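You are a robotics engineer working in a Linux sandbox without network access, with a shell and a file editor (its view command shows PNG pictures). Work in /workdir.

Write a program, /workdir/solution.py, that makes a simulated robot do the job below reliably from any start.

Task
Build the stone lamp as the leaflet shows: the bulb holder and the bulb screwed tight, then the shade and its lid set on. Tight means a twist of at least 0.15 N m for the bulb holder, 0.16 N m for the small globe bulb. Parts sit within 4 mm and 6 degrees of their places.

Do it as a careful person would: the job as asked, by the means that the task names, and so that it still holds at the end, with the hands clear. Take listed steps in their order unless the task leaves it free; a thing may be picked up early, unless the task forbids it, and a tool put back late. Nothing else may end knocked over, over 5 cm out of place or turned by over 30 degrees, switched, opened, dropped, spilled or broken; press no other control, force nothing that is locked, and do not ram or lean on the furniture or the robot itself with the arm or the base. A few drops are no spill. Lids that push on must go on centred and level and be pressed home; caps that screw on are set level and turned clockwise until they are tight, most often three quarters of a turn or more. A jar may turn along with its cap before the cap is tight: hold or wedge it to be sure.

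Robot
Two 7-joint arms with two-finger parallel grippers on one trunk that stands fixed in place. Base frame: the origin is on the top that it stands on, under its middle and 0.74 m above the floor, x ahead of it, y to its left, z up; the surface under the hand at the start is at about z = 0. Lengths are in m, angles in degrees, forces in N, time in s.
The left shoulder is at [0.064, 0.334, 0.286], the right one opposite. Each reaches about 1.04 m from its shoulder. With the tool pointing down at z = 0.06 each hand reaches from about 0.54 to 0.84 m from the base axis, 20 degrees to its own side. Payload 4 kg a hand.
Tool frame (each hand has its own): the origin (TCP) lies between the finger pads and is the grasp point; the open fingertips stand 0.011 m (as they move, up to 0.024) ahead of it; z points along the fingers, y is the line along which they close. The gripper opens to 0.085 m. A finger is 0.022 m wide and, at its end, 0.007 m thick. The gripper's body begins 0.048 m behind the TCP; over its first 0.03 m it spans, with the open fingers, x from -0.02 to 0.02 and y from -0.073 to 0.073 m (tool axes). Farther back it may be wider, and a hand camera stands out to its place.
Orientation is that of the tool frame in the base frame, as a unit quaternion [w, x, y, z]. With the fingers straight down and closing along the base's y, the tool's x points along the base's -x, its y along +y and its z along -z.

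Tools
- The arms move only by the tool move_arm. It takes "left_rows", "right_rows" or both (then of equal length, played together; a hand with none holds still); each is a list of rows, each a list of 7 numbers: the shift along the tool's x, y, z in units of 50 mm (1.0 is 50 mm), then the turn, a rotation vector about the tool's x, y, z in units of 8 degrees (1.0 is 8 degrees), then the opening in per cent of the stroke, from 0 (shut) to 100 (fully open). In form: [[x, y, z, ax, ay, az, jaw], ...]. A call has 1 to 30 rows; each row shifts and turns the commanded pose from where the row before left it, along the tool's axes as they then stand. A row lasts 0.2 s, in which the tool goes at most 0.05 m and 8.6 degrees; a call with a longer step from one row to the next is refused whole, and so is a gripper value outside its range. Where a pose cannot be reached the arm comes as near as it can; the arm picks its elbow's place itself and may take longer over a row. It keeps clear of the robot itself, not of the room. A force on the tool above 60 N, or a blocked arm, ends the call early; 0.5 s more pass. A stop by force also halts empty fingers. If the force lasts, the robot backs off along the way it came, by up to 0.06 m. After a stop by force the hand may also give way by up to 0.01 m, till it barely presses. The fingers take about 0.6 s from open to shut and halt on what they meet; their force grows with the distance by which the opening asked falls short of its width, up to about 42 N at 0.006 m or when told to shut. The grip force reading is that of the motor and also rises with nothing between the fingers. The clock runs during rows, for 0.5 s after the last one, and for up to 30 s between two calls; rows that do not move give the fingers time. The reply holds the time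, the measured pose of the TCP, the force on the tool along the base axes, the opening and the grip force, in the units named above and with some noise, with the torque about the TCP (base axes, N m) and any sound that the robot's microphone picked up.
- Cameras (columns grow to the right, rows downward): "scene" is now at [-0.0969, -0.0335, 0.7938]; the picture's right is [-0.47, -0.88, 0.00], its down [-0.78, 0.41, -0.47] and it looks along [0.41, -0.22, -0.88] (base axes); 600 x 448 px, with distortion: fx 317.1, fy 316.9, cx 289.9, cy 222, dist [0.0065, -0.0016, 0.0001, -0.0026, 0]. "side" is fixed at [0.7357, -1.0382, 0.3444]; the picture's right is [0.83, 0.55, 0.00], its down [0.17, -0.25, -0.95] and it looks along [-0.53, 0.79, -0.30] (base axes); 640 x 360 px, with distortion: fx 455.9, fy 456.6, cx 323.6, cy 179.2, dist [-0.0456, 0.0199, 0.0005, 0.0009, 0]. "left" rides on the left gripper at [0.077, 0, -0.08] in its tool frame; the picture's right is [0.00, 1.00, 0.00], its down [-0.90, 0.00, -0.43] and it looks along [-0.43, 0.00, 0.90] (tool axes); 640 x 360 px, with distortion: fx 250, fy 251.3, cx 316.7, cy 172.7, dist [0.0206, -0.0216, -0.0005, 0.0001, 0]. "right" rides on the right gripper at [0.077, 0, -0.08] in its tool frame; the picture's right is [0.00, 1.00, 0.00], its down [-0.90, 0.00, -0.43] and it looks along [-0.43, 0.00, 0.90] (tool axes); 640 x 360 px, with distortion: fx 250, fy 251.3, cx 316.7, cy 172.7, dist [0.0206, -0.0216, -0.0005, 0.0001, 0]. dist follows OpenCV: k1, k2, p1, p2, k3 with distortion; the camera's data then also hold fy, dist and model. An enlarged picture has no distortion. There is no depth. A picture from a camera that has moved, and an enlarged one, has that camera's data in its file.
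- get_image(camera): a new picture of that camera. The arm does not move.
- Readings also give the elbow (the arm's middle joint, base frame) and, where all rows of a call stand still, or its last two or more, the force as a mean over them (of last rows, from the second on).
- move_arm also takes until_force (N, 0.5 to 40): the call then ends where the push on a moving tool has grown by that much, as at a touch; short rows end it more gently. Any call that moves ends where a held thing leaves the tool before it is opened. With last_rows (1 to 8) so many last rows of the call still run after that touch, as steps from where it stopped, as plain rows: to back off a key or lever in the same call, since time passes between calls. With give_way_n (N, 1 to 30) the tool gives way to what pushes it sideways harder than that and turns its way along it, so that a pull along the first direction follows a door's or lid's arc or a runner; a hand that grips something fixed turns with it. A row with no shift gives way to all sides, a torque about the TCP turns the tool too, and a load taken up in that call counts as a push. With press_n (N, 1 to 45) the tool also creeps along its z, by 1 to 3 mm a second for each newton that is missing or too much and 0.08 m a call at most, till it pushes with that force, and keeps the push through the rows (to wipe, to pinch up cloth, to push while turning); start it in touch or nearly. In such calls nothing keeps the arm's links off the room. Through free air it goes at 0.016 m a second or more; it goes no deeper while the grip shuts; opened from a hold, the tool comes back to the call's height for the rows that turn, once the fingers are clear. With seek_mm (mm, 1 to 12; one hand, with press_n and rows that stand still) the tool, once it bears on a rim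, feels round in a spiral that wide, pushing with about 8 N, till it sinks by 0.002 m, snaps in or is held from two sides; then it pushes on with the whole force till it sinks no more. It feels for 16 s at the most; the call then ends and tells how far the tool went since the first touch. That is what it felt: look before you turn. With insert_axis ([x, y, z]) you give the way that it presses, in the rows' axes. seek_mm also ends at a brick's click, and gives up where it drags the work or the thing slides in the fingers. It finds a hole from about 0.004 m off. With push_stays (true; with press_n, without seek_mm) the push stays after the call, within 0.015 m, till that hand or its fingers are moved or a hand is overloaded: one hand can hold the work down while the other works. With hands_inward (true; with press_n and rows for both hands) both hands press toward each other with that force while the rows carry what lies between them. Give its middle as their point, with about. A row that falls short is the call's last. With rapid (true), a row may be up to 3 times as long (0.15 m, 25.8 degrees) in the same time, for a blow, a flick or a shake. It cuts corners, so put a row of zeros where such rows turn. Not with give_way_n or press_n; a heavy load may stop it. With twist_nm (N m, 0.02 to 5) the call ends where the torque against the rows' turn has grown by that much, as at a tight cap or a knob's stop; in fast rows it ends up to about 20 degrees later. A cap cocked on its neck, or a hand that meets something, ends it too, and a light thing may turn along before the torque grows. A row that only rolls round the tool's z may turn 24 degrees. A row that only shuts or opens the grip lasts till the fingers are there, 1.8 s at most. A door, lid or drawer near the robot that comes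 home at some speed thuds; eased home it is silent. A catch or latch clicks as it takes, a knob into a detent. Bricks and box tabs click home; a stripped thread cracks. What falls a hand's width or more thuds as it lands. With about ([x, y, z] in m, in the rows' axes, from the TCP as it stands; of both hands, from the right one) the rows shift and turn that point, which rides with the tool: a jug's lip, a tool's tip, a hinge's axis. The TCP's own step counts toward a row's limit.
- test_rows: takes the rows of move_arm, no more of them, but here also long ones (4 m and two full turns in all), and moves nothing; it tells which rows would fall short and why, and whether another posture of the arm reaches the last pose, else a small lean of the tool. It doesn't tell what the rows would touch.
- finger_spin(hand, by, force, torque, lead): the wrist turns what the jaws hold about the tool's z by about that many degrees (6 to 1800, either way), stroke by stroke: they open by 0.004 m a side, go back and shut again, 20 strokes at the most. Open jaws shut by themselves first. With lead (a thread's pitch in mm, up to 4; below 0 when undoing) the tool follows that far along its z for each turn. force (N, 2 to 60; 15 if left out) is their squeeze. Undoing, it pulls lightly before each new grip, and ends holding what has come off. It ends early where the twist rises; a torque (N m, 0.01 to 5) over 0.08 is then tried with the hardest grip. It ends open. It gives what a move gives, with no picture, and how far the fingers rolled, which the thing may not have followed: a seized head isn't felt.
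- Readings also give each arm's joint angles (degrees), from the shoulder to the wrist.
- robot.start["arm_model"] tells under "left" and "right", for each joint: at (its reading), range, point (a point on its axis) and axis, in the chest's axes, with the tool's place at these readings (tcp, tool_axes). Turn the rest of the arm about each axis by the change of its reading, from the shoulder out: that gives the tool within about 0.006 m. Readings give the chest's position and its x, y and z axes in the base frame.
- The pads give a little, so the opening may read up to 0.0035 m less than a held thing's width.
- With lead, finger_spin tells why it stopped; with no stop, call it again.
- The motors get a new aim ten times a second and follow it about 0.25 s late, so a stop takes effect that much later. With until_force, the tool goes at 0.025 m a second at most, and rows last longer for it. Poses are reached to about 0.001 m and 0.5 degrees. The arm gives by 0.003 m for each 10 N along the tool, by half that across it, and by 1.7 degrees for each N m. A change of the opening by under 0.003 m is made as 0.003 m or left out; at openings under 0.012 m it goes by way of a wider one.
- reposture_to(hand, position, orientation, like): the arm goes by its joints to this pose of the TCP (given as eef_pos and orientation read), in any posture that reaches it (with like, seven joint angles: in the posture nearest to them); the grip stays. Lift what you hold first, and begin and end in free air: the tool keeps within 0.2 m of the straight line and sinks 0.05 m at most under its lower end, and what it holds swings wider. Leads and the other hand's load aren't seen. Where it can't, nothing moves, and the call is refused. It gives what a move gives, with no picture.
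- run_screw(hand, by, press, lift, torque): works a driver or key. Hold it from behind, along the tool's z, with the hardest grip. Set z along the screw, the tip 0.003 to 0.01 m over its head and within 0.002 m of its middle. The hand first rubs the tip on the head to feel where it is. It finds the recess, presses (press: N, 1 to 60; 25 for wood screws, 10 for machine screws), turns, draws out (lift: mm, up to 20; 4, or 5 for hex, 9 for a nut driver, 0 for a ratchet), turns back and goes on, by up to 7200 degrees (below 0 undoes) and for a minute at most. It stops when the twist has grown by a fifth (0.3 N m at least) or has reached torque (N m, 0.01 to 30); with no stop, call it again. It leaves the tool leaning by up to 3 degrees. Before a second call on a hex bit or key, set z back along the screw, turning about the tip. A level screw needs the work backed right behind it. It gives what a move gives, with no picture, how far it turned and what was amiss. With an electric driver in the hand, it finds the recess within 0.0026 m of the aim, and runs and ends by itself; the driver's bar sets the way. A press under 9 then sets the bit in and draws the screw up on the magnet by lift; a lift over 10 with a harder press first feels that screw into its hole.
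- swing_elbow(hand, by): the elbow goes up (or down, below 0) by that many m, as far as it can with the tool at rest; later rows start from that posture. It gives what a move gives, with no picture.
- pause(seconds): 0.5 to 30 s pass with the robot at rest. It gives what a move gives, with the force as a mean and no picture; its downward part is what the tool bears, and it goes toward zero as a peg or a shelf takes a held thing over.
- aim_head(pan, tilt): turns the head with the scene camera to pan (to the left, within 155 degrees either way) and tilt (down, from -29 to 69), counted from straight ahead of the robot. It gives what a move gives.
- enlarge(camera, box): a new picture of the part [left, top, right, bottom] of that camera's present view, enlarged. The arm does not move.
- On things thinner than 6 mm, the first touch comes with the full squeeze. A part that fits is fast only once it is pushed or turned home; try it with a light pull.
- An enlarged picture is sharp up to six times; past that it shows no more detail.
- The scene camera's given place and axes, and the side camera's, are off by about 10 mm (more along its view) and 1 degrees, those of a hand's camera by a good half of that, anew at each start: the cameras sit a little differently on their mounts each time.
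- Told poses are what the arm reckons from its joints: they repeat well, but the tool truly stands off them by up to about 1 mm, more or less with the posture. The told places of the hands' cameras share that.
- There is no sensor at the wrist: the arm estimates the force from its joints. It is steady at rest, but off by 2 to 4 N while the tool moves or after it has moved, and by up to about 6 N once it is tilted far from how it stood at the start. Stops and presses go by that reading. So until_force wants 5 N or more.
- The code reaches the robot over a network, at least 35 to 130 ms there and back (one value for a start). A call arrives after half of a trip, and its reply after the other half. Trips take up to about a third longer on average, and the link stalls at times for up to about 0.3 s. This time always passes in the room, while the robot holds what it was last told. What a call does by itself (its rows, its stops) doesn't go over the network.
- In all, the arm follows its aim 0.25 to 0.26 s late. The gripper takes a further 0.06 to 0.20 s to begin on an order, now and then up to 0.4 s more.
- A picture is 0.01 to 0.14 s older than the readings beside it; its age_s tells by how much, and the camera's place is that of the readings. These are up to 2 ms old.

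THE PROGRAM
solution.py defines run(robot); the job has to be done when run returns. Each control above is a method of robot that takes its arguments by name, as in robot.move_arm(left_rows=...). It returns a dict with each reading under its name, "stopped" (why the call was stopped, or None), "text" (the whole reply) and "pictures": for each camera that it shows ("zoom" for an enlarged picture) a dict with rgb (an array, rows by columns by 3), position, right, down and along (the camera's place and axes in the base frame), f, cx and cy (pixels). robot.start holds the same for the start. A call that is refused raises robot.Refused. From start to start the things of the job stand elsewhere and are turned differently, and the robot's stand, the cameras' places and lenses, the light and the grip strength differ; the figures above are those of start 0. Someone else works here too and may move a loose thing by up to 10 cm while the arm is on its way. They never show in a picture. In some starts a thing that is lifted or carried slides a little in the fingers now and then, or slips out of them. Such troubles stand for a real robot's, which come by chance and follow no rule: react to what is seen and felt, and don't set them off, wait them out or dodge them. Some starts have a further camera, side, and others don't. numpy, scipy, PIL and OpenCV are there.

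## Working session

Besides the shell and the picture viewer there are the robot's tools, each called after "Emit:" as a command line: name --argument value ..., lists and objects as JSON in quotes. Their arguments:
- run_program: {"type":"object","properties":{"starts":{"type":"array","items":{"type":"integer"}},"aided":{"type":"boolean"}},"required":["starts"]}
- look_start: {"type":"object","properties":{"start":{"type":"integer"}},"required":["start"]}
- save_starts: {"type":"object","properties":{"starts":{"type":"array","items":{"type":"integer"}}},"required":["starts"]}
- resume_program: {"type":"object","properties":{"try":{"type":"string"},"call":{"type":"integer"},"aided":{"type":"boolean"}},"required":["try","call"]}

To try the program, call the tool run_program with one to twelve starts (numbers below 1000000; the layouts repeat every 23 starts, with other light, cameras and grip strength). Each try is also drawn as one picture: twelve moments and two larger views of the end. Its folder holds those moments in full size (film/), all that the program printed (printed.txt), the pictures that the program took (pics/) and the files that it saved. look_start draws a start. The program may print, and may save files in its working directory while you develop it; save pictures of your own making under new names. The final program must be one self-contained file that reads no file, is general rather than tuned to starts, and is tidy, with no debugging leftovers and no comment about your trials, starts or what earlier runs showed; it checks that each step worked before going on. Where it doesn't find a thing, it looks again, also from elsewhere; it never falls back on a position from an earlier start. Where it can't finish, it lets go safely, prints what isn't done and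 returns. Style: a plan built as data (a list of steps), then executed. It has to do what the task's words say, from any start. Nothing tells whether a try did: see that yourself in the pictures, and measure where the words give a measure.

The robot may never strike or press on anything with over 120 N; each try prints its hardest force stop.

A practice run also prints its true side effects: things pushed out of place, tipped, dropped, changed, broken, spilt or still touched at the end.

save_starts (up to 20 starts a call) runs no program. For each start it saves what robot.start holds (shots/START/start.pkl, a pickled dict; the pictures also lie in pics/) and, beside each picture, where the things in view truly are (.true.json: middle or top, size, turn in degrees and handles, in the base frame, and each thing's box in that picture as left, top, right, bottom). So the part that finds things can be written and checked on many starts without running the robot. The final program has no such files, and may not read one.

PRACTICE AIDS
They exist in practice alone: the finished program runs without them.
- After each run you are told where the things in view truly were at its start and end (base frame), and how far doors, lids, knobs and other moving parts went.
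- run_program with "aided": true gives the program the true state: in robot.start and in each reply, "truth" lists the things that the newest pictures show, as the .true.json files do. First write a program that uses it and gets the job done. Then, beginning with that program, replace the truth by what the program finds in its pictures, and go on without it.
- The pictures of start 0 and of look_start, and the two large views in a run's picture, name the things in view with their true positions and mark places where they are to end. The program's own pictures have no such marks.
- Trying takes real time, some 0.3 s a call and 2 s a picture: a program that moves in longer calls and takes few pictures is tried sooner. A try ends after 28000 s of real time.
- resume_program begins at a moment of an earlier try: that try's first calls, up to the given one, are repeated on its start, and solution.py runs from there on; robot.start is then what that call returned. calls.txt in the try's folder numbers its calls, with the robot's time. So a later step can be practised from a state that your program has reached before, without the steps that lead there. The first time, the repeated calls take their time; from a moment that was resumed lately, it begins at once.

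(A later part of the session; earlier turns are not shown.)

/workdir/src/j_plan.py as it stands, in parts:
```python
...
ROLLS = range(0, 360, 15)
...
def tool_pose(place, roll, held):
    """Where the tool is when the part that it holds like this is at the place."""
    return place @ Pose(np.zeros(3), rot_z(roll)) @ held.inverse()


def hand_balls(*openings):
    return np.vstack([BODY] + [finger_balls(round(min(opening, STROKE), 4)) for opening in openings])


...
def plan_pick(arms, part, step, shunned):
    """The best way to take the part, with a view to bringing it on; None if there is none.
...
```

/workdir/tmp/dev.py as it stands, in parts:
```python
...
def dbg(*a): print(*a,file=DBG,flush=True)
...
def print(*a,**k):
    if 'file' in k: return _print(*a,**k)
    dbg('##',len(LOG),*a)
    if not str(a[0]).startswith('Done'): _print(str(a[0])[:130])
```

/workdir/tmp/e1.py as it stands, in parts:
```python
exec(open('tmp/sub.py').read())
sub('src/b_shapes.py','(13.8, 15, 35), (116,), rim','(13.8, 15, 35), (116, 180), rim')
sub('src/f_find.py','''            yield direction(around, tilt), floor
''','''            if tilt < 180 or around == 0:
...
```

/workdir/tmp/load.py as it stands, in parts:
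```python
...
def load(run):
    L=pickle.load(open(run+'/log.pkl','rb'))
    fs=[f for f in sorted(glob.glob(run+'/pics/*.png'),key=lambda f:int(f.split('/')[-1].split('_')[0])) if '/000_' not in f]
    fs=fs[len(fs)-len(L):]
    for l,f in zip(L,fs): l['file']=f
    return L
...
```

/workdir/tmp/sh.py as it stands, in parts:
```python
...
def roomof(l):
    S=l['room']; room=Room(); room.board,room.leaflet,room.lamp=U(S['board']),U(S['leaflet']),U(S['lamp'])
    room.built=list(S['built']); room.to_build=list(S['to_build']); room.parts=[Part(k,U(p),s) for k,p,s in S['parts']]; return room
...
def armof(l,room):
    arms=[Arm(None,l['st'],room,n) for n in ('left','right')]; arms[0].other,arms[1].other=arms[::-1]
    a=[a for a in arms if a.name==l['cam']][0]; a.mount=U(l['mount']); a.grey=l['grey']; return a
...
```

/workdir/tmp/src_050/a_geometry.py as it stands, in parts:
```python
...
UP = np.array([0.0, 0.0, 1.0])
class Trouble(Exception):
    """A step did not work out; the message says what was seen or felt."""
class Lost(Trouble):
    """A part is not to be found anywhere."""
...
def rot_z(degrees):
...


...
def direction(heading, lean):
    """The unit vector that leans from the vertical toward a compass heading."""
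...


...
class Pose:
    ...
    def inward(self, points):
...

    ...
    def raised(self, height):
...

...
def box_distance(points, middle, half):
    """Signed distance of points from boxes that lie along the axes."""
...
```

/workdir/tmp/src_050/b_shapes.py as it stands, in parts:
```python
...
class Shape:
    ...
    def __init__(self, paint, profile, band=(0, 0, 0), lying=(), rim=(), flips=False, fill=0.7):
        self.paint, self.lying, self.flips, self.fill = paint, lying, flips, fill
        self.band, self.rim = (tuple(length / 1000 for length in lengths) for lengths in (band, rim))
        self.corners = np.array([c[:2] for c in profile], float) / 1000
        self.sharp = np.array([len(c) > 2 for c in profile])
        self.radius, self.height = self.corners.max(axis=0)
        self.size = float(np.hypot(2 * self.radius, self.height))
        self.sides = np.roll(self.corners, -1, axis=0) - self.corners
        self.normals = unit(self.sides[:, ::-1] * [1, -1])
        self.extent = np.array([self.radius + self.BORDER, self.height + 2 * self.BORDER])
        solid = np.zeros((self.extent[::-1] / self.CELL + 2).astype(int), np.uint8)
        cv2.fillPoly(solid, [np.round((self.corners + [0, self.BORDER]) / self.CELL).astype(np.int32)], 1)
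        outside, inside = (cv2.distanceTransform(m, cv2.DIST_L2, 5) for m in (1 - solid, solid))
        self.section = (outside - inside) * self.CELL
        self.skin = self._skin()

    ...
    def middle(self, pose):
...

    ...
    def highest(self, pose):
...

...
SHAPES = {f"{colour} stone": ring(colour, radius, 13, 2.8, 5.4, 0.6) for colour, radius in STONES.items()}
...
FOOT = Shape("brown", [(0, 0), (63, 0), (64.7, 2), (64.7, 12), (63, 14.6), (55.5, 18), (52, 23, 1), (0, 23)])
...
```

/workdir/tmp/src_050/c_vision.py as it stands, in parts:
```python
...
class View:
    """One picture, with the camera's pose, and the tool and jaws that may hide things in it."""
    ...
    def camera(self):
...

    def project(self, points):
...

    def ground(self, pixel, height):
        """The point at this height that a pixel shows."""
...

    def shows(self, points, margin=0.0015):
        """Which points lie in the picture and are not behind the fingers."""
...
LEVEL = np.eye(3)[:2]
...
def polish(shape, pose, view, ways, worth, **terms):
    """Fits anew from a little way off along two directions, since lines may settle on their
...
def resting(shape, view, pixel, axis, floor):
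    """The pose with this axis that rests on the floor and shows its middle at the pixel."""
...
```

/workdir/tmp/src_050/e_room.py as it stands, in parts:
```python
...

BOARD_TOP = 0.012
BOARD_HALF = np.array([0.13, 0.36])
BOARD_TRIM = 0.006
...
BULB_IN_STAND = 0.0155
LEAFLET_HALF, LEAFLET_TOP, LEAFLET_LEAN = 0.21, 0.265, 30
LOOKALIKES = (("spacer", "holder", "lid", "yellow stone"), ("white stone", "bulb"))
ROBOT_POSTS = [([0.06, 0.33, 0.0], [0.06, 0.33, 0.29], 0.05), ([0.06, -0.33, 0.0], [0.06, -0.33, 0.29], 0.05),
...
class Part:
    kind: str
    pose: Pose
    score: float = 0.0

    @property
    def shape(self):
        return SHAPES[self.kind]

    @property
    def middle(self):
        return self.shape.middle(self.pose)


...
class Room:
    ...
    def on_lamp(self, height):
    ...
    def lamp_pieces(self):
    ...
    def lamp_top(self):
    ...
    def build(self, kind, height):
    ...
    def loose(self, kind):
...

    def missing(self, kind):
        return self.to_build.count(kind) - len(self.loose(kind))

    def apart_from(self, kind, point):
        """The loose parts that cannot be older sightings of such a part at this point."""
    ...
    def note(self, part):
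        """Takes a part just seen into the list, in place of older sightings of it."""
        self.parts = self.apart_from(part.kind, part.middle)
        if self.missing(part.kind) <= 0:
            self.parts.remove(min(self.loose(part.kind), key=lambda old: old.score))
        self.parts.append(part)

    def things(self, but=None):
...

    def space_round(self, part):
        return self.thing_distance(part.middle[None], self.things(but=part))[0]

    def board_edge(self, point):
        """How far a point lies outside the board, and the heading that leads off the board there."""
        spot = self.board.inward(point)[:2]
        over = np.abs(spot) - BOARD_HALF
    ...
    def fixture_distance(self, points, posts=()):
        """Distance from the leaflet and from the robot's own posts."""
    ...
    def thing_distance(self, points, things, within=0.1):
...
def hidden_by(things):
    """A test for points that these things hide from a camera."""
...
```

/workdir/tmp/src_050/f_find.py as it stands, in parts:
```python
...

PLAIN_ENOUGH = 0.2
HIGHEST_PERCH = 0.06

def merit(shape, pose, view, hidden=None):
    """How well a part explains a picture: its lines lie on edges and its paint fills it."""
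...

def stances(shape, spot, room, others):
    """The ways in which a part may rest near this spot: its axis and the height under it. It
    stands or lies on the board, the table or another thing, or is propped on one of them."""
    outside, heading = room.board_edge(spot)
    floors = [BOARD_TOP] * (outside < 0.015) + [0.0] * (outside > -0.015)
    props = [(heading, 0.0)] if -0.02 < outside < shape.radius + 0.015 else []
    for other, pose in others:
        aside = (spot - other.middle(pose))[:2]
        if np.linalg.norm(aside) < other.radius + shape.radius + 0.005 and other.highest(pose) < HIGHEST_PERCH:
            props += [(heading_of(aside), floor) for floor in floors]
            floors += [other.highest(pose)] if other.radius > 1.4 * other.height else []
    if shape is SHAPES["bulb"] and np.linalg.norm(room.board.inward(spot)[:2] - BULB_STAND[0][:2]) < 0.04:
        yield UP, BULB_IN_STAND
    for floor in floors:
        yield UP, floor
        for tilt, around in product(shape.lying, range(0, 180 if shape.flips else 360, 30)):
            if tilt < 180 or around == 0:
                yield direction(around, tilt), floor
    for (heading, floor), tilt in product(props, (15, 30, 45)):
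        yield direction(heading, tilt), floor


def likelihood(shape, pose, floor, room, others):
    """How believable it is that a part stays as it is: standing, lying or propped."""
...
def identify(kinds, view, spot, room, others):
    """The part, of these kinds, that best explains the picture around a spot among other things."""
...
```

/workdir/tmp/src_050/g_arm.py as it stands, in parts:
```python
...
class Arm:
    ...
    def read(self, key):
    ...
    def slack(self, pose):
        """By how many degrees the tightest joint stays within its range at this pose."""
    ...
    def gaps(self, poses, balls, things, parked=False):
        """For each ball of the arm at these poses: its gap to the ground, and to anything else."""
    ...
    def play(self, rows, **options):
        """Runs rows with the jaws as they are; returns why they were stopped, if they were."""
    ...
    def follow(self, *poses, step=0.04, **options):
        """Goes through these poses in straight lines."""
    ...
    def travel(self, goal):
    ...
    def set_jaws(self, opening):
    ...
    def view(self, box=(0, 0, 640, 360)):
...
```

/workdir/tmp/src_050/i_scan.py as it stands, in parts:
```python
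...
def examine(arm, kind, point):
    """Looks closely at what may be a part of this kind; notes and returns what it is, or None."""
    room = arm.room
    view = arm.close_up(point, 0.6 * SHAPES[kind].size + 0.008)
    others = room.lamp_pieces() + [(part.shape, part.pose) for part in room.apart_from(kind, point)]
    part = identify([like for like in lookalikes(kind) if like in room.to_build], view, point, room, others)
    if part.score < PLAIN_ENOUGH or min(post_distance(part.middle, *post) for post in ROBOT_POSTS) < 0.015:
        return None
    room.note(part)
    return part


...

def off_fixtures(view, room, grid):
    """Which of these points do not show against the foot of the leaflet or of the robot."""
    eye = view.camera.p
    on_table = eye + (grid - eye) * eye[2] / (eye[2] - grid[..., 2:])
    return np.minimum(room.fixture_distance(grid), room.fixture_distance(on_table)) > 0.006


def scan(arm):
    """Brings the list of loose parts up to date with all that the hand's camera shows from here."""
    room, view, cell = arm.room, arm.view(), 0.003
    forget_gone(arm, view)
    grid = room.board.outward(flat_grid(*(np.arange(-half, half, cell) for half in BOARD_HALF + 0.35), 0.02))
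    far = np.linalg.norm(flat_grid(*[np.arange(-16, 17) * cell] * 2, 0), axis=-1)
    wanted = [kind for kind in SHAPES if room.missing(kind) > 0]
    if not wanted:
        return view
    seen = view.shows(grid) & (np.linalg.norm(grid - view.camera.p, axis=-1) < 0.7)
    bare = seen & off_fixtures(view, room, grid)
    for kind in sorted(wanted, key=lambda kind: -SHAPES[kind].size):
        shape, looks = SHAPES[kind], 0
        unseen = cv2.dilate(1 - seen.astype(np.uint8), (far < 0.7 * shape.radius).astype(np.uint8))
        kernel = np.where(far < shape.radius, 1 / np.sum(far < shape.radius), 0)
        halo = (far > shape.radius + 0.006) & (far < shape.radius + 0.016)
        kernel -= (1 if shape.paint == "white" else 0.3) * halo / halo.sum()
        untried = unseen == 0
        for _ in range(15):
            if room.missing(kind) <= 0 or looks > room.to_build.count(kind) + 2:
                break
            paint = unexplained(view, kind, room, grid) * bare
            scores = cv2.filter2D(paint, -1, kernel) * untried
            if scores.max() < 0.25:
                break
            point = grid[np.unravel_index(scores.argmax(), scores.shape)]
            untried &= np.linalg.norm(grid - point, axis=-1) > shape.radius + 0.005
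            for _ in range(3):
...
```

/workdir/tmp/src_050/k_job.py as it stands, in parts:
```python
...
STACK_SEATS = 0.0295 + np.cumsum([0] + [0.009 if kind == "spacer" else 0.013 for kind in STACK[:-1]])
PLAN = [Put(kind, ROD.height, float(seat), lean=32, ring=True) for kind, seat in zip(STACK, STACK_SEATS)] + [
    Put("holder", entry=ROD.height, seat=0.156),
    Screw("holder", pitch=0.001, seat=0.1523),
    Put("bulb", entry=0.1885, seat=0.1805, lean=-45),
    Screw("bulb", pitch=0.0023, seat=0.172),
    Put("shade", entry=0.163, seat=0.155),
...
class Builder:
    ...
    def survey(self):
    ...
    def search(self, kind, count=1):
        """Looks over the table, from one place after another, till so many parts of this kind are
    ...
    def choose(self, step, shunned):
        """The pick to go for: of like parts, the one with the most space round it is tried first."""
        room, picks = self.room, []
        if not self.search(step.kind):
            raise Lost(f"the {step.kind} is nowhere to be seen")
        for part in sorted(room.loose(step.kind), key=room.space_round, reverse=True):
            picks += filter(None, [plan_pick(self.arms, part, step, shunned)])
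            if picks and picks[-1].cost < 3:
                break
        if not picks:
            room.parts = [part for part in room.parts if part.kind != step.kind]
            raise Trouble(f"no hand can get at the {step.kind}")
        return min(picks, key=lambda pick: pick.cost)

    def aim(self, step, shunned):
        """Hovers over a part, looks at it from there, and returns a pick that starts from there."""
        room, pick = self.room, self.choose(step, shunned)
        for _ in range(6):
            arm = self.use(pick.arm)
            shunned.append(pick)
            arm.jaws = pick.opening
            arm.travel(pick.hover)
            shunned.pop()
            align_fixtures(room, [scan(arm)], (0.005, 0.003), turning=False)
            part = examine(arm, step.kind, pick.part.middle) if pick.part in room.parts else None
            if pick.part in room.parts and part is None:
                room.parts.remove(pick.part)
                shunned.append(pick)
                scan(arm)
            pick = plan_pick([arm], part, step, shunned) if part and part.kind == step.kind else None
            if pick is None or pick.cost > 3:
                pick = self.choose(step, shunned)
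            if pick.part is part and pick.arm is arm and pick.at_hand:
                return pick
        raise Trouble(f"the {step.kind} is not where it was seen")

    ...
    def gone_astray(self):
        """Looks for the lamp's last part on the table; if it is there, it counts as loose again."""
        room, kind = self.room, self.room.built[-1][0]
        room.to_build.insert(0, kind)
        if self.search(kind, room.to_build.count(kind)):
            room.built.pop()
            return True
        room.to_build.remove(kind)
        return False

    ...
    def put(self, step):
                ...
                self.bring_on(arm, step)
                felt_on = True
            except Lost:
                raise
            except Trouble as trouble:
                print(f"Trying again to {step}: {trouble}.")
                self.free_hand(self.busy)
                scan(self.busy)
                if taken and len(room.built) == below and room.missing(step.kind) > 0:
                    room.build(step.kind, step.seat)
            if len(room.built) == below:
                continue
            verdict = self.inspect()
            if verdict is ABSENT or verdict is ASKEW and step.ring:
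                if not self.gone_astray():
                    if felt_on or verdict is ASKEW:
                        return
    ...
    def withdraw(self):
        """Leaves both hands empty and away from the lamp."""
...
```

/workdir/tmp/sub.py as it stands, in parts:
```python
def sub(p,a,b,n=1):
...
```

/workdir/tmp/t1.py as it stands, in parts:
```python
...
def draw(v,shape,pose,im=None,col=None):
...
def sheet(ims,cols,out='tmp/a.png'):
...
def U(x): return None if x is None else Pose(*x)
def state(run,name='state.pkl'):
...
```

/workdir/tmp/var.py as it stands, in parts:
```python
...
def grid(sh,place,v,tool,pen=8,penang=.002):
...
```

View /workdir/tmp/a.png

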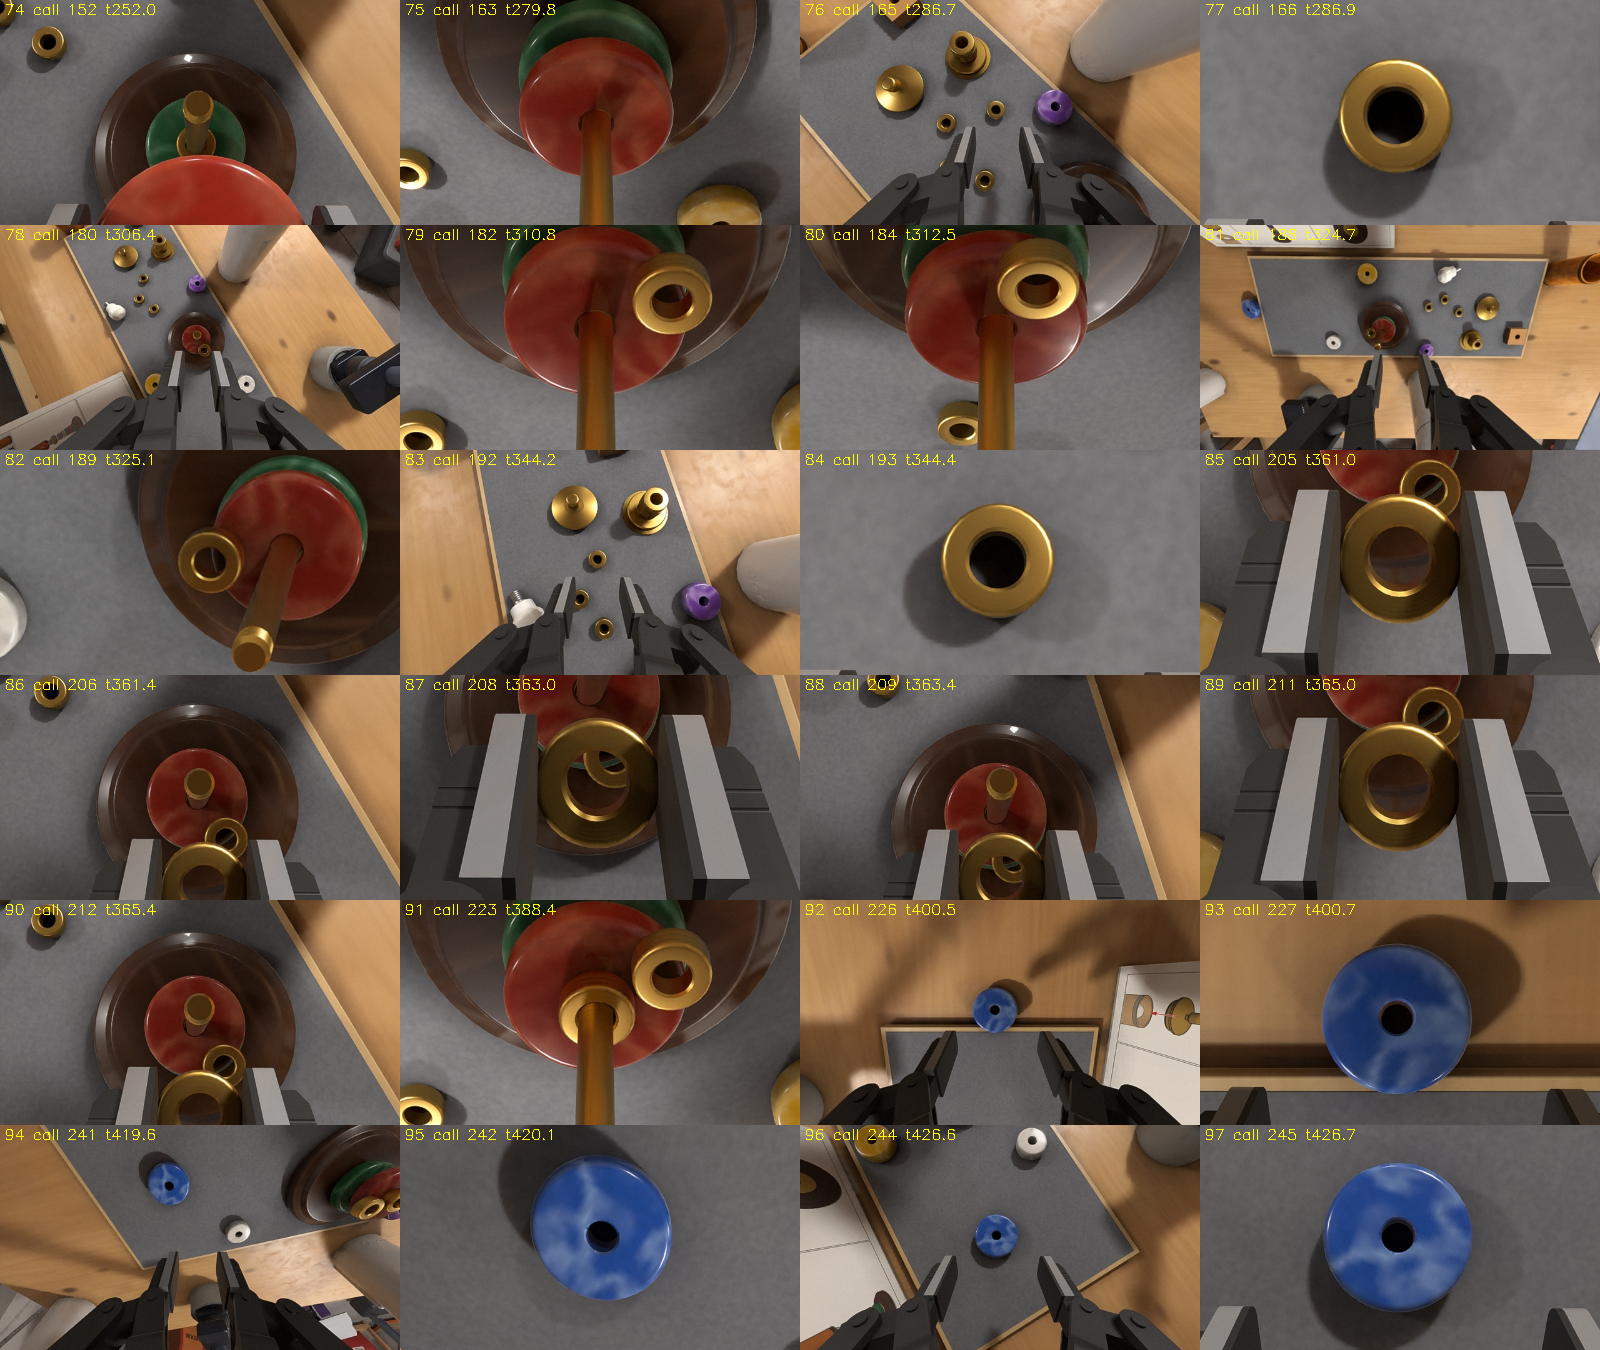

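```bash
cd /workdir; python - <<'E'
exec(open('tmp/sub.py').read())
# table extent, sure sightings
sub('src/e_room.py','''BOARD_TOP = 0.012
''','''TABLE_HALF = np.array([0.45, 0.65])
BOARD_TOP = 0.012
''')
sub('src/e_room.py','''LOOKALIKES =''','''PLAIN_ENOUGH, BEYOND_DOUBT = 0.2, 0.37
LOOKALIKES =''')
sub('src/f_find.py','''PLAIN_ENOUGH = 0.2
''','')
sub('src/e_room.py','''    def missing(self, kind):
        return self.to_build.count(kind) - len(self.loose(kind))
''','''    def missing(self, kind, plainer_than=0.0):
        return self.to_build.count(kind) - sum(part.score > plainer_than for part in self.loose(kind))
''')
sub('src/e_room.py','''        """Takes a part just seen into the list, in place of older sightings of it."""
        self.parts = self.apart_from(part.kind, part.middle)
        if self.missing(part.kind) <= 0:
            self.parts.remove(min(self.loose(part.kind), key=lambda old: old.score))
        self.parts.append(part)
''','''        """Takes a part just seen into the list, in place of older sightings of it. Once all of its
        kind are known beyond doubt, any weaker sightings are struck out."""
        self.parts = self.apart_from(part.kind, part.middle) + [part]
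        if self.missing(part.kind, BEYOND_DOUBT) <= 0:
            ranked = sorted(self.loose(part.kind), key=lambda other: -other.score)
            self.parts = [other for other in self.parts if other not in ranked[self.to_build.count(part.kind):]]
''')
sub('src/e_room.py','''    score: float = 0.0
''','''    score: float = 1.0
''')
sub('src/e_room.py','''    def space_round(self, part):
        return self.thing_distance(part.middle[None], self.things(but=part))[0]
''','''    def space_round(self, part):
        return self.thing_distance(part.middle[None], self.things(but=part))[0]

    def fell_on_lamp(self, part):
        return np.linalg.norm((part.middle - self.lamp.p)[:2]) < FOOT.radius
''')
sub('src/i_scan.py','''def off_fixtures(view, room, grid):
    """Which of these points do not show against the foot of the leaflet or of the robot."""
    eye = view.camera.p
    on_table = eye + (grid - eye) * eye[2] / (eye[2] - grid[..., 2:])
    return np.minimum(room.fixture_distance(grid), room.fixture_distance(on_table)) > 0.006
''','''def against_table(view, room, grid):
    """Which of these points show against the table, and not the floor, the leaflet or the robot."""
    eye = view.camera.p
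    behind = eye + (grid - eye) * eye[2] / (eye[2] - grid[..., 2:])
    inside = -box_distance(room.board.inward(behind)[..., :2], 0, TABLE_HALF)
    return np.min([inside, room.fixture_distance(grid), room.fixture_distance(behind)], axis=0) > 0.006
''')
sub('src/i_scan.py','''for half in BOARD_HALF + 0.35), 0.02))''','''for half in TABLE_HALF), 0.02))''')
sub('src/i_scan.py','''if room.missing(kind) > 0]''','''if room.missing(kind, BEYOND_DOUBT) > 0]''')
sub('src/i_scan.py','''    seen = view.shows(grid) & (np.linalg.norm(grid - view.camera.p, axis=-1) < 0.7)
    bare = seen & off_fixtures(view, room, grid)
''','''    seen = view.shows(grid) & (np.linalg.norm(grid - view.camera.p, axis=-1) < min(0.7, 2.5 * view.camera.p[2]))
    bare = seen & against_table(view, room, grid)
''')
sub('src/i_scan.py','''            if room.missing(kind) <= 0 or looks''','''            if room.missing(kind, BEYOND_DOUBT) <= 0 or looks''')
# perch on the stack
sub('src/b_shapes.py','''        self.size = float(np.hypot(2 * self.radius, self.height))
''','''        self.size, self.flat = float(np.hypot(2 * self.radius, self.height)), self.radius > 1.4 * self.height
''')
sub('src/f_find.py','''def stances(shape, spot, room, others):''','''def stances(shape, view, spot, room, others):''')
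sub('src/f_find.py','''if other.radius > 1.4 * other.height else []''','''if other.flat else []''')
sub('src/f_find.py','''        yield UP, BULB_IN_STAND
''','''        yield UP, BULB_IN_STAND
    stone, pose = [piece for piece in room.lamp_pieces() if piece[0].flat][-1]
    if np.linalg.norm(view.ground(view.project(spot), stone.highest(pose)) - pose.p) < stone.radius + 0.02:
        yield UP, stone.highest(pose)
''')
sub('src/f_find.py','''stances(shape, spot, room, others):
            terms''','''stances(shape, view, spot, room, others):
            terms''')
sub('src/k_job.py','''        """The pick to go for: of like parts, the one with the most space round it is tried first."""
        room, picks = self.room, []
        if not self.search(step.kind):
            raise Lost(f"the {step.kind} is nowhere to be seen")
        for part in sorted(room.loose(step.kind), key=room.space_round, reverse=True):
            picks += filter(None, [plan_pick(self.arms, part, step, shunned)])
            if picks and picks[-1].cost < 3:
                break
''','''        """The pick to go for. Of like parts, one that has fallen on the lamp comes first, before it
        is built in; then one not yet tried, plainly seen and with much space round it."""
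        room, picks = self.room, []

        def rank(part):
            untried = all(old.part is not part for old in shunned)
            return room.fell_on_lamp(part), untried, min(part.score, BEYOND_DOUBT), room.space_round(part)

        if not self.search(step.kind):
            raise Lost(f"the {step.kind} is nowhere to be seen")
        for part in sorted(room.loose(step.kind), key=rank, reverse=True):
            picks += filter(None, [plan_pick(self.arms, part, step, shunned)])
            if picks and (picks[-1].cost < 3 or room.fell_on_lamp(part)):
                break
''')
sub('src/k_job.py','''            part = examine(arm, step.kind, pick.part.middle) if pick.part in room.parts else None
            if pick.part in room.parts and part is None:
                room.parts.remove(pick.part)
                shunned.append(pick)
                scan(arm)
            pick = plan_pick([arm], part, step, shunned) if part and part.kind == step.kind else None
''','''            part = None
            if pick.part in room.parts:
                room.parts.remove(pick.part)
                part = examine(arm, step.kind, pick.part.middle)
                if part is None:
                    shunned.append(pick)
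                    scan(arm)
            pick = plan_pick([arm], part, step, shunned) if part in room.loose(step.kind) else None
''')
E
grep -n "Part(" src/*.py; grep -n "stances\|off_fixtures" tmp/*.py | cut -c1-80 | head; awk 'length>120 {print FILENAME": "FNR}' src/*.py
```

```text
src/f_find.py:75:        return Part(kind, pose, likelihood(shape, pose, floor, room, others) * merit(shape, pose, view, hidden))
src/k_job.py:149:        arm.held = Part(kind, held)
src/k_job.py:330:                self.room.note(Part(arm.held.kind, arm.pose @ arm.held.pose))
```

```bash
cd /workdir; python - <<'E'
exec(open('tmp/sub.py').read())
sub('src/i_scan.py','''    room = arm.room
    for part in list(room.parts):
''','''    room = arm.room
    room.parts = [part for part in room.parts if part.kind in room.to_build]
    for part in list(room.parts):
''')
sub('src/k_job.py','''room.missing(step.kind) > 0:''','''room.missing(step.kind, BEYOND_DOUBT) > 0:''')
E
cat > tmp/t63.py <<'E'
# perched spacer in 050_start99: offline identify
exec(open('tmp/sh.py').read().rsplit('if __name__',1)[0])
import json,glob
L=load('runs/051_start99'); l=[l for l in L if l['tag']=='3 spacer'][0]; room=roomof(l); S=pickle.load(open('runs/051_start99/state.pkl','rb'))
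fs=sorted(glob.glob('runs/050_start99/pics/*_zoom.png'),key=lambda f:int(f.split('/')[-1].split('_')[0]))
room.build('spacer',float(STACK_SEATS[3])); ims=[]
for i in (79,80,82,91):
    p=json.load(open(fs[i][:-3]+'json')); p['rgb']=cv2.imread(fs[i])[...,::-1]
    a=S['arms']['left']; v=View(p,a['grey'],U(a['mount']))
    spot=v.ground(v.project(np.array([.243,-.191,.081]))+8,.02)
    t=time.time(); part=identify(['spacer','holder','lid','yellow stone'],v,spot,room,room.lamp_pieces())
    print(i,part.kind,(part.middle*1e3).round(1),round(part.pose.tilt),round(part.score,2),round(time.time()-t,1)); ims.append(draw(v,part.shape,part.pose))
    if i==82:
        P=part; r2=roomof(l); r2.parts=[q for q in r2.parts if np.linalg.norm(q.middle-[.228,-.376,.017])>.01]+[P]; arm=armof(l,r2)
        t=time.time(); k=plan_pick([arm,arm.other],P,PLAN[3],[]); print(k and (k.arm.name,k.slide,k.drawn,round(k.cost,2),round(180-k.tool.tilt),k.space),time.time()-t)
sheet(ims,2)
E
python tmp/t63.py
```

```text
79 spacer [ 242.5 -188.7   81. ] 0 0.33 4.5
80 spacer [ 242.3 -187.5   81. ] 0 0.52 4.4
82 spacer [ 232.6 -192.3   59. ] 0 0.31 4.8
None 51.72738814353943
91 spacer [ 242.  -188.8   81. ] 0 0.36 4.9
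```

```bash
cd /workdir; cat >> tmp/t63.py <<'E'
p=json.load(open(fs[82][:-3]+'json')); p['rgb']=cv2.imread(fs[82])[...,::-1]; v=View(p,a['grey'],U(a['mount']))
sh=SHAPES['spacer']; hid=hidden_by(room.lamp_pieces())
for fl in (.035,.0545,.0765,.08):
    pose=resting(sh,v,v.project(part.middle*0+[.2326,-.1923,.059]),UP,fl)
    pose=polish(sh,pose,v,v.camera.R[:,:2],lambda q:merit(sh,q,v,hid),floor=fl,steady=LEVEL,hidden=hid)
    print(fl,(sh.middle(pose)*1e3).round(1),merit(sh,pose,v,hid),likelihood(sh,pose,fl,room,room.lamp_pieces()),room.lamp.p)
P=Part('spacer',Pose(np.array([.2425,-.1895,.0765])),.5); r2=roomof(l); r2.parts=[q for q in r2.parts if np.linalg.norm(q.middle-[.228,-.376,.017])>.01]+[P]; arm=armof(l,r2)
t=time.time(); k=plan_pick([arm,arm.other],P,PLAN[3],[]); print(k and (k.arm.name,k.slide,k.drawn,round(k.cost,2),round(180-k.tool.tilt),k.space),time.time()-t)
E
sed -i 's/    if i==82:/    if 0:/' tmp/t63.py; python tmp/t63.py
```

```text
79 spacer [ 242.5 -188.7   81. ] 0 0.33 5.6
80 spacer [ 242.3 -187.5   81. ] 0 0.52 5.6
82 spacer [ 232.6 -192.3   59. ] 0 0.31 5.7
91 spacer [ 242.  -188.8   81. ] 0 0.36 5.7
0.035 [ 226.2 -188.5   39.5] 0.2967616339043007 1.0 [ 0.2456019  -0.21416121  0.012     ]
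0.0545 [ 232.6 -192.3   59. ] 0.2970528805890491 1.0 [ 0.2456019  -0.21416121  0.012     ]
0.0765 [ 239.  -196.9   81. ] 0.1841784918165882 1.0 [ 0.2456019  -0.21416121  0.012     ]
0.08 [ 240.  -197.7   84.5] 0.15981603764515542 1.0 [ 0.2456019  -0.21416121  0.012     ]
('left', None, False, np.float64(1.86), 15, np.float64(0.006300000008195639)) 6.036869525909424
```

View /workdir/tmp/a.png

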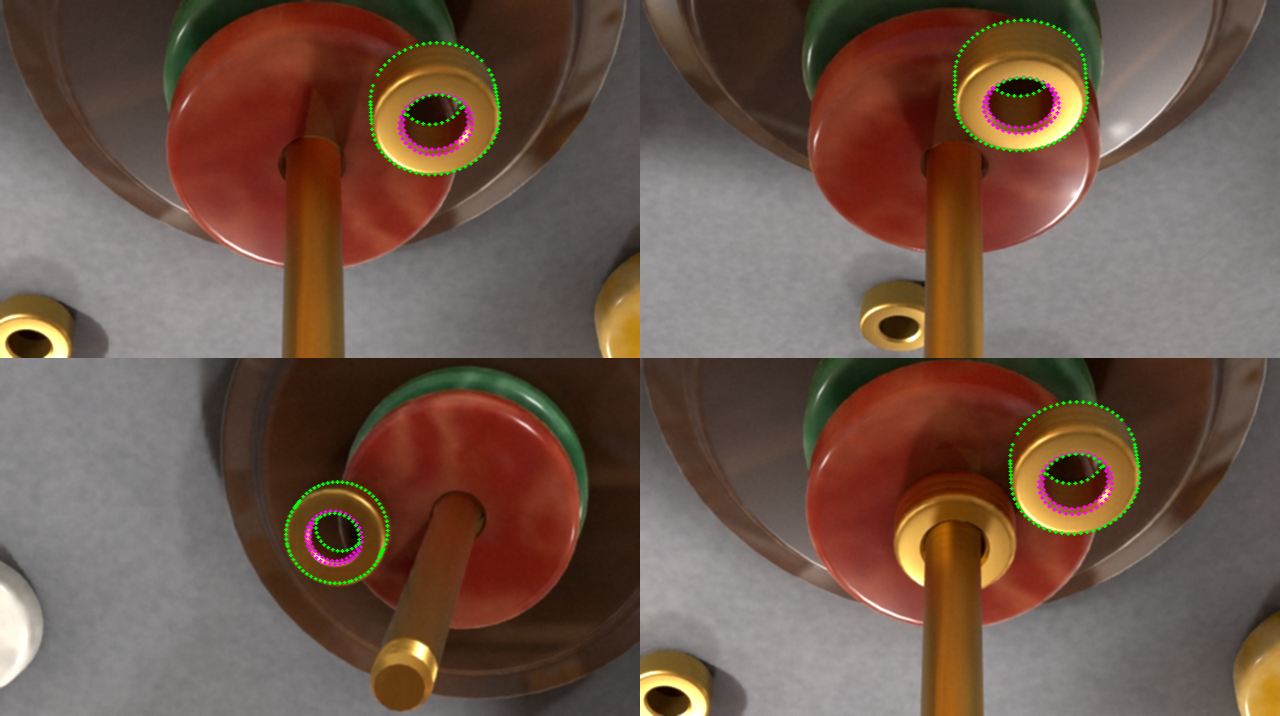

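```bash
cd /workdir; python - <<'E'
exec(open('tmp/sub.py').read())
sub('src/k_job.py','''        room.to_build.insert(0, kind)
        if self.search''','''        room.to_build.insert(0, kind)
        scan(self.busy)
        if self.search''')
E
sed -i "s/^p=json.load(open(fs\[82\].*/a=S['arms']['right']; &/" tmp/t63.py; python tmp/t63.py | tail -5; cat tmp/x10b.py tmp/x10.py
```

```text
0.035 [ 229.8 -182.1   39.5] 0.28739535113162185 1.0 [ 0.2456019  -0.21416121  0.012     ]
0.0545 [ 236.1 -186.2   59. ] 0.4534472441055343 1.0 [ 0.2456019  -0.21416121  0.012     ]
0.0765 [ 243.  -190.6   81. ] 0.2572856186653453 1.0 [ 0.2456019  -0.21416121  0.012     ]
0.08 [ 244.1 -191.3   84.5] 0.22620000712670388 1.0 [ 0.2456019  -0.21416121  0.012     ]
('left', None, False, np.float64(1.86), 15, np.float64(0.006300000008195639)) 5.176200866699219
NEAR_LAMP=.6
RING_DROP=.2
STEPS=range(17)

# practice harness: drops each part once near the lamp or over another part
_lu=Builder.line_up
DROPPED=set(); RNG=[None]
def line_up(self, arm, step):
    r=_lu(self, arm, step); room=self.room
    if id(step) in DROPPED: return r
    DROPPED.add(id(step))
    if step.ring and RNG[0].random()>RING_DROP: return r
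    rng=RNG[0]; here=arm.pose@arm.held.pose
    for _ in range(30):
        if rng.random()<NEAR_LAMP:
            to=room.lamp.p+rng.uniform(.028,.075)*direction(heading_of(here.p-room.lamp.p)+rng.uniform(-70,70),90); what='lamp'
        elif not room.parts or rng.random()<.6:
            to=room.board.outward(np.append(rng.uniform(-1,1,2)*(BOARD_HALF-[.02,.1]),0)); what='board'
            if np.linalg.norm((to-room.lamp.p)[:2])<.04: continue
        else:
            o=room.parts[rng.integers(len(room.parts))]; to=o.middle+rng.uniform(0,o.shape.radius+.005)*direction(rng.uniform(0,360),90); what=o.kind
            if room.board_edge(to)[0]>-.03: continue
        goal=arm.pose.shifted((to-here.p)*[1,1,0])
        if arm.slack(goal)>2 and arm.clearance([goal],arm.balls())>.008 and arm.route(goal,False): break
    else: return r
    arm.travel(goal); kind=arm.held.kind; arm.held=None; arm.set_jaws(arm.opening+.012); arm.play([np.zeros(6)]*5)
    raise Trouble(f'TEST drop over {what} r={1e3*np.linalg.norm((to-room.lamp.p)[:2]):.0f}')
Builder.line_up=line_up
def run(robot):
    b=Builder(robot); RNG[0]=np.random.default_rng(int(abs(robot.start['left_eef_pos'][0]+robot.start['pictures']['left']['f'])*1e4))
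    b.room.to_build=[s.kind for k,s in sorted(enumerate(PLAN),key=lambda e:e[0] not in STEPS) if isinstance(s,Put)]
    try:
        b.survey()
        for k,st in enumerate(PLAN):
            if k not in STEPS:
                continue
            (b.put if isinstance(st,Put) else b.screw)(st); print('Done',st)
    except Trouble as e: print(f'Stopped {st}: {e}')
    finally: b.withdraw()
```

```bash
cd /workdir; sed -i 's/^HIGHEST_PERCH = 0.06/HIGHEST_PERCH = 0.05/' src/f_find.py; python tmp/t63.py | head -4
cat > tmp/x13.py <<'E'

# practice harness: sets a spacer down on the stone beside the rod, then behaves as after a slip
_lu=Builder.line_up
DONE=set()
def line_up(self, arm, step):
    r=_lu(self, arm, step); room=self.room
    if id(step) in DONE or step.kind!='spacer': return r
    DONE.add(id(step))
    roll,release=r; stone=SHAPES[room.built[-1][0]]
    back=rot_z(roll)@[-1.,0,0]; best=None
    for a in range(0,360,20):
      for rl in ROLLS:
        off=direction(a,90)*min(stone.radius-.0035,.021)
        tool=tool_pose(Pose(room.on_lamp(step.seat+.004).p+off),rl,arm.held.pose)
        if arm.slack(tool)<3: continue
        g=np.min(arm.gaps([tool,tool.raised(.02),tool.raised(.05),tool.raised(.09)],hand_balls(.022,.03)[::2],room.things()))
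        if best is None or g>best[0]: best=(g,tool)
    if best[0]<.0005: dbg('no perch possible',best[0]); return r
    tool=best[1]; top=tool.raised(room.lamp_top()-room.lamp.p[2]-step.seat+.02)
    arm.travel(top); arm.follow(tool,step=.01); kind=arm.held.kind; arm.held=None; arm.set_jaws(arm.opening+.008); arm.play([np.zeros(6)]*5)
    raise Trouble(f'TEST perch on {room.built[-1][0]}')
Builder.line_up=line_up
def run(robot):
    b=Builder(robot)
    try:
        b.survey()
        for st in PLAN[:11]:
            b.put(st); print('Done',st)
    except Trouble as e: print(f'Stopped {st}: {e}')
    finally: b.withdraw()
E
tmp/build.sh tmp/dev.py tmp/x13.py
```

```text
79 spacer [ 242.5 -188.7   81. ] 0 0.33 3.5
80 spacer [ 242.3 -187.5   81. ] 0 0.52 3.6
82 spacer [ 226.2 -188.5   39.5] 0 0.31 3.4
91 spacer [ 242.  -188.8   81. ] 0 0.36 3.4
```

Emit:
run_program --starts '[92,99,95,93]' --aided true

```text
start 92: the program ran to its end; ended at 1018 s after 517 calls; force stops 0; side effects: lamp spacer on the floor; picture: runs/052_start92/film.png
truly, at the start (base frame, m): green stone disc middle [0.409, -0.009, 0.019], turned -180.0 degrees; brass spacer middle [0.458, -0.504, 0.017], turned -87.0 degrees; red stone disc middle [0.304, 0.035, 0.019], turned -160.0 degrees; brass spacer middle [0.417, -0.529, 0.017], turned 83.0 degrees; blue stone disc middle [0.28, -0.363, 0.019], turned -167.0 degrees; brass spacer middle [0.501, -0.466, 0.017], turned -122.0 degrees; yellow stone disc middle [0.322, 0.14, 0.007], turned -10.0 degrees; brass spacer middle [0.398, -0.421, 0.017], turned 121.0 degrees; purple stone disc middle [0.475, -0.084, 0.019], turned -130.0 degrees; brass spacer middle [0.358, -0.632, 0.005], turned 119.0 degrees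; white stone disc middle [0.239, -0.046, 0.014], turned 131.0 degrees; amber lamp shade middle [0.375, -0.344, 0.051], turned 177.0 degrees; brass shade lid middle [0.503, -0.595, 0.026], turned -30.0 degrees; bulb holder middle [0.302, -0.454, 0.03], turned 170.0 degrees; small globe bulb middle [0.431, -0.6, 0.025], turned -3.0 degrees; lamp leaflet middle [0.627, -0.03, 0.133], turned -90.0 degrees
truly, at the end (base frame, m): green stone disc middle [0.346, -0.215, 0.048], turned 180.0 degrees; brass spacer middle [0.346, -0.215, 0.125], turned -56.0 degrees; red stone disc middle [0.345, -0.215, 0.07], turned -145.0 degrees; brass spacer middle [1.63, -0.573, -0.729], turned 168.0 degrees; blue stone disc middle [0.346, -0.215, 0.092], turned -152.0 degrees; brass spacer middle [0.346, -0.215, 0.103], turned -2.0 degrees; yellow stone disc middle [0.345, -0.215, 0.114], turned -24.0 degrees; brass spacer middle [0.346, -0.215, 0.081], turned -26.0 degrees; purple stone disc middle [0.345, -0.216, 0.136], turned -159.0 degrees; brass spacer middle [0.346, -0.215, 0.059], turned -17.0 degrees; white stone disc middle [0.239, -0.046, 0.014], turned 131.0 degrees; amber lamp shade middle [0.375, -0.344, 0.051], turned 177.0 degrees; brass shade lid middle [0.503, -0.595, 0.026], turned -30.0 degrees; bulb holder middle [0.302, -0.454, 0.03], turned 170.0 degrees; small globe bulb middle [0.431, -0.6, 0.025], turned -3.0 degrees
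Trying again to put the spacer on: TEST perch on green stone.
Trying again to put the spacer on: TEST perch on red stone.
Trying again to put the spacer on: it is not on the lamp.
Trying again to put the spacer on: TEST perch on blue stone.
Trying again to put the spacer on: it is not on the lamp.
Trying again to put the spacer on: TEST perch on yellow stone.
Trying again to put the spacer on: TEST perch on purple stone.
Stopped put the spacer on: the spacer is nowhere to be seen
cpu 235 t 1017.5 pics 172 calls 345 built 10

start 99: the program ran to its end; ended at 734 s after 372 calls; force stops 0; side effects: none; picture: runs/052_start99/film.png
truly, at the start (base frame, m): green stone disc middle [0.145, 0.079, 0.017], turned -8.0 degrees; brass spacer middle [0.281, -0.407, 0.017], turned -17.0 degrees; red stone disc middle [0.369, 0.092, 0.019], turned -100.0 degrees; brass spacer middle [0.313, -0.367, 0.017], turned 106.0 degrees; blue stone disc middle [0.285, 0.13, 0.013], turned -36.0 degrees; brass spacer middle [0.386, -0.494, 0.017], turned -56.0 degrees; yellow stone disc middle [0.371, -0.176, 0.019], turned 169.0 degrees; brass spacer middle [0.294, -0.328, 0.017], turned 179.0 degrees; purple stone disc middle [0.176, -0.329, 0.019], turned -77.0 degrees; brass spacer middle [0.228, -0.376, 0.017], turned 108.0 degrees; white stone disc middle [0.198, -0.077, 0.019], turned -155.0 degrees; amber lamp shade middle [0.378, -0.64, 0.039], turned -153.0 degrees; brass shade lid middle [0.292, -0.478, 0.026], turned -90.0 degrees; bulb holder middle [0.205, -0.451, 0.03], turned 22.0 degrees; small globe bulb middle [0.375, -0.371, 0.025], turned -103.0 degrees; lamp leaflet middle [0.527, -0.03, 0.133], turned -90.0 degrees
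truly, at the end (base frame, m): green stone disc middle [0.245, -0.215, 0.048], turned 53.0 degrees; brass spacer middle [0.262, -0.214, 0.09], turned -92.0 degrees; red stone disc middle [0.245, -0.215, 0.078], turned 81.0 degrees; brass spacer middle [0.313, -0.367, 0.017], turned 106.0 degrees; blue stone disc middle [0.285, 0.13, 0.013], turned -36.0 degrees; brass spacer middle [0.245, -0.215, 0.067], turned -82.0 degrees; yellow stone disc middle [0.371, -0.176, 0.019], turned 169.0 degrees; brass spacer middle [0.294, -0.328, 0.017], turned 179.0 degrees; purple stone disc middle [0.176, -0.329, 0.019], turned -77.0 degrees; brass spacer middle [0.261, -0.218, 0.058], turned 62.0 degrees; white stone disc middle [0.198, -0.077, 0.019], turned -155.0 degrees; amber lamp shade middle [0.378, -0.64, 0.039], turned -153.0 degrees; brass shade lid middle [0.292, -0.478, 0.026], turned -90.0 degrees; bulb holder middle [0.205, -0.451, 0.03], turned 22.0 degrees; small globe bulb middle [0.375, -0.371, 0.025], turned -103.0 degrees
truly, parts that move: iron heat dial turns from 0 (shut) to 270 (open) degrees: 0 at the start, 0 to 0 on the way, 0 at the end
Trying again to put the spacer on: TEST perch on green stone.
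Trying again to put the spacer on: it is not on the lamp.
Trying again to put the spacer on: the jaws closed to 0 mm, which is not the spacer's width.
Trying again to put the spacer on: TEST perch on red stone.
Stopped put the spacer on: the spacer is nowhere to be seen
cpu 128 t 734.3 pics 148 calls 224 built 4

start 95: the program ran to its end; ended at 1991 s after 936 calls; force stops 0; side effects: none; picture: runs/052_start95/film.png
truly, at the start (base frame, m): green stone disc middle [0.325, 0.291, 0.019], turned -180.0 degrees; brass spacer middle [0.396, -0.234, 0.017], turned -140.0 degrees; red stone disc middle [0.167, 0.424, 0.014], turned -164.0 degrees; brass spacer middle [0.379, -0.338, 0.005], turned -26.0 degrees; blue stone disc middle [0.263, 0.391, 0.019], turned 131.0 degrees; brass spacer middle [0.226, -0.197, 0.017], turned -67.0 degrees; yellow stone disc middle [0.359, 0.362, 0.019], turned -90.0 degrees; brass spacer middle [0.418, 0.02, 0.011], turned -35.0 degrees; purple stone disc middle [0.392, 0.243, 0.019], turned -100.0 degrees; brass spacer middle [0.251, -0.017, 0.017], turned 34.0 degrees; white stone disc middle [0.202, 0.322, 0.019], turned -82.0 degrees; amber lamp shade middle [0.317, -0.261, 0.051], turned -142.0 degrees; brass shade lid middle [0.219, -0.332, 0.02], turned 84.0 degrees; bulb holder middle [0.371, 0.122, 0.03], turned 103.0 degrees; small globe bulb middle [0.229, -0.061, 0.025], turned 132.0 degrees; lamp leaflet middle [0.527, 0.27, 0.133], turned -90.0 degrees
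truly, at the end (base frame, m): green stone disc middle [0.245, 0.085, 0.048], turned -165.0 degrees; brass spacer middle [0.244, 0.085, 0.08], turned -166.0 degrees; red stone disc middle [0.244, 0.086, 0.07], turned 97.0 degrees; brass spacer middle [0.264, 0.085, 0.111], turned 48.0 degrees; blue stone disc middle [0.244, 0.085, 0.1], turned 116.0 degrees; brass spacer middle [0.244, 0.085, 0.089], turned -96.0 degrees; yellow stone disc middle [0.245, 0.085, 0.131], turned -31.0 degrees; brass spacer middle [0.245, 0.085, 0.059], turned 109.0 degrees; purple stone disc middle [0.392, 0.243, 0.019], turned -100.0 degrees; brass spacer middle [0.245, 0.085, 0.119], turned 55.0 degrees; white stone disc middle [0.202, 0.322, 0.019], turned -82.0 degrees; amber lamp shade middle [0.317, -0.261, 0.051], turned -142.0 degrees; brass shade lid middle [0.219, -0.333, 0.02], turned 84.0 degrees; bulb holder middle [0.371, 0.122, 0.03], turned 103.0 degrees; small globe bulb middle [0.229, -0.061, 0.025], turned 132.0 degrees; lamp leaflet middle [0.527, 0.27, 0.133], turned -90.0 degrees
truly, parts that move: iron heat dial turns from 0 (shut) to 270 (open) degrees: 0 at the start, 0 to 0 on the way, 0 at the end
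Trying again to put the red stone on: the red stone slipped out of the right hand.
Trying again to put the spacer on: TEST perch on red stone.
Trying again to put the spacer on: it is not on the lamp.
Trying again to put the spacer on: it is askew.
Trying again to put the spacer on: TEST perch on blue stone.
Trying again to put the spacer on: it is not on the lamp.
Trying again to put the spacer on: the spacer slipped out of the left hand.
Trying again to put the spacer on: the spacer was hemmed in and had to be slid out first.
Trying again to put the yellow stone on: the jaws closed to 0 mm, which is not the yellow stone's width.
Trying again to put the yellow stone on: it is not on the lamp.
Stopped put the yellow stone on: the yellow stone is nowhere to be seen
cpu 971 t 1991.1 pics 480 calls 456 built 6

start 93: the program ran to its end; ended at 1615 s after 719 calls; force stops 0; side effects: none; picture: runs/052_start93/film.png
truly, at the start (base frame, m): green stone disc middle [0.34, 0.485, 0.019], turned -90.0 degrees; brass spacer middle [0.354, 0.044, 0.017], turned 76.0 degrees; red stone disc middle [0.373, 0.605, 0.019], turned -52.0 degrees; brass spacer middle [0.31, 0.192, 0.017], turned 123.0 degrees; blue stone disc middle [0.164, 0.415, 0.019], turned -150.0 degrees; brass spacer middle [0.375, 0.19, 0.017], turned 139.0 degrees; yellow stone disc middle [0.164, 0.493, 0.019], turned -177.0 degrees; brass spacer middle [0.36, -0.168, 0.005], turned 47.0 degrees; purple stone disc middle [0.367, 0.397, 0.019], turned 100.0 degrees; brass spacer middle [0.257, 0.185, 0.017], turned 128.0 degrees; white stone disc middle [0.264, 0.478, 0.019], turned 119.0 degrees; amber lamp shade middle [0.39, 0.118, 0.051], turned -11.0 degrees;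 brass shade lid middle [0.426, -0.099, 0.021], turned -77.0 degrees; bulb holder middle [0.192, 0.005, 0.03], turned -45.0 degrees; small globe bulb middle [0.253, 0.098, 0.025], turned 36.0 degrees; lamp leaflet middle [0.532, 0.46, 0.133], turned -90.0 degrees
truly, at the end (base frame, m): green stone disc middle [0.247, 0.282, 0.048], turned -79.0 degrees; brass spacer middle [0.247, 0.282, 0.081], turned 80.0 degrees; red stone disc middle [0.246, 0.282, 0.07], turned -142.0 degrees; brass spacer middle [0.246, 0.282, 0.103], turned 64.0 degrees; blue stone disc middle [0.246, 0.282, 0.092], turned -166.0 degrees; brass spacer middle [0.247, 0.282, 0.124], turned -33.0 degrees; yellow stone disc middle [0.246, 0.282, 0.113], turned -176.0 degrees; brass spacer middle [0.246, 0.282, 0.059], turned 95.0 degrees; purple stone disc middle [0.246, 0.282, 0.135], turned 114.0 degrees; brass spacer middle [0.246, 0.281, 0.146], turned 103.0 degrees; white stone disc middle [0.246, 0.282, 0.157], turned 148.0 degrees; amber lamp shade middle [0.39, 0.118, 0.051], turned -11.0 degrees; brass shade lid middle [0.426, -0.099, 0.021], turned -78.0 degrees; bulb holder middle [0.192, 0.005, 0.03], turned -45.0 degrees; small globe bulb middle [0.253, 0.098, 0.025], turned 36.0 degrees
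truly, parts that move: iron heat dial turns from 0 (shut) to 270 (open) degrees: 0 at the start, 0 to 0 on the way, 0 at the end
Trying again to put the green stone on: the jaws closed to 0 mm, which is not the green stone's width.
Trying again to put the spacer on: the right hand does not get where it should.
Trying again to put the spacer on: TEST perch on red stone.
Trying again to put the spacer on: TEST perch on blue stone.
Trying again to put the spacer on: it is not on the lamp.
Trying again to put the spacer on: the spacer was hemmed in and had to be slid out first.
Trying again to put the spacer on: TEST perch on yellow stone.
Trying again to put the spacer on: it is not on the lamp.
Trying again to put the spacer on: the spacer was hemmed in and had to be slid out first.
Trying again to put the spacer on: TEST perch on purple stone.
cpu 574 t 1614.8 pics 280 calls 439 built 11
```

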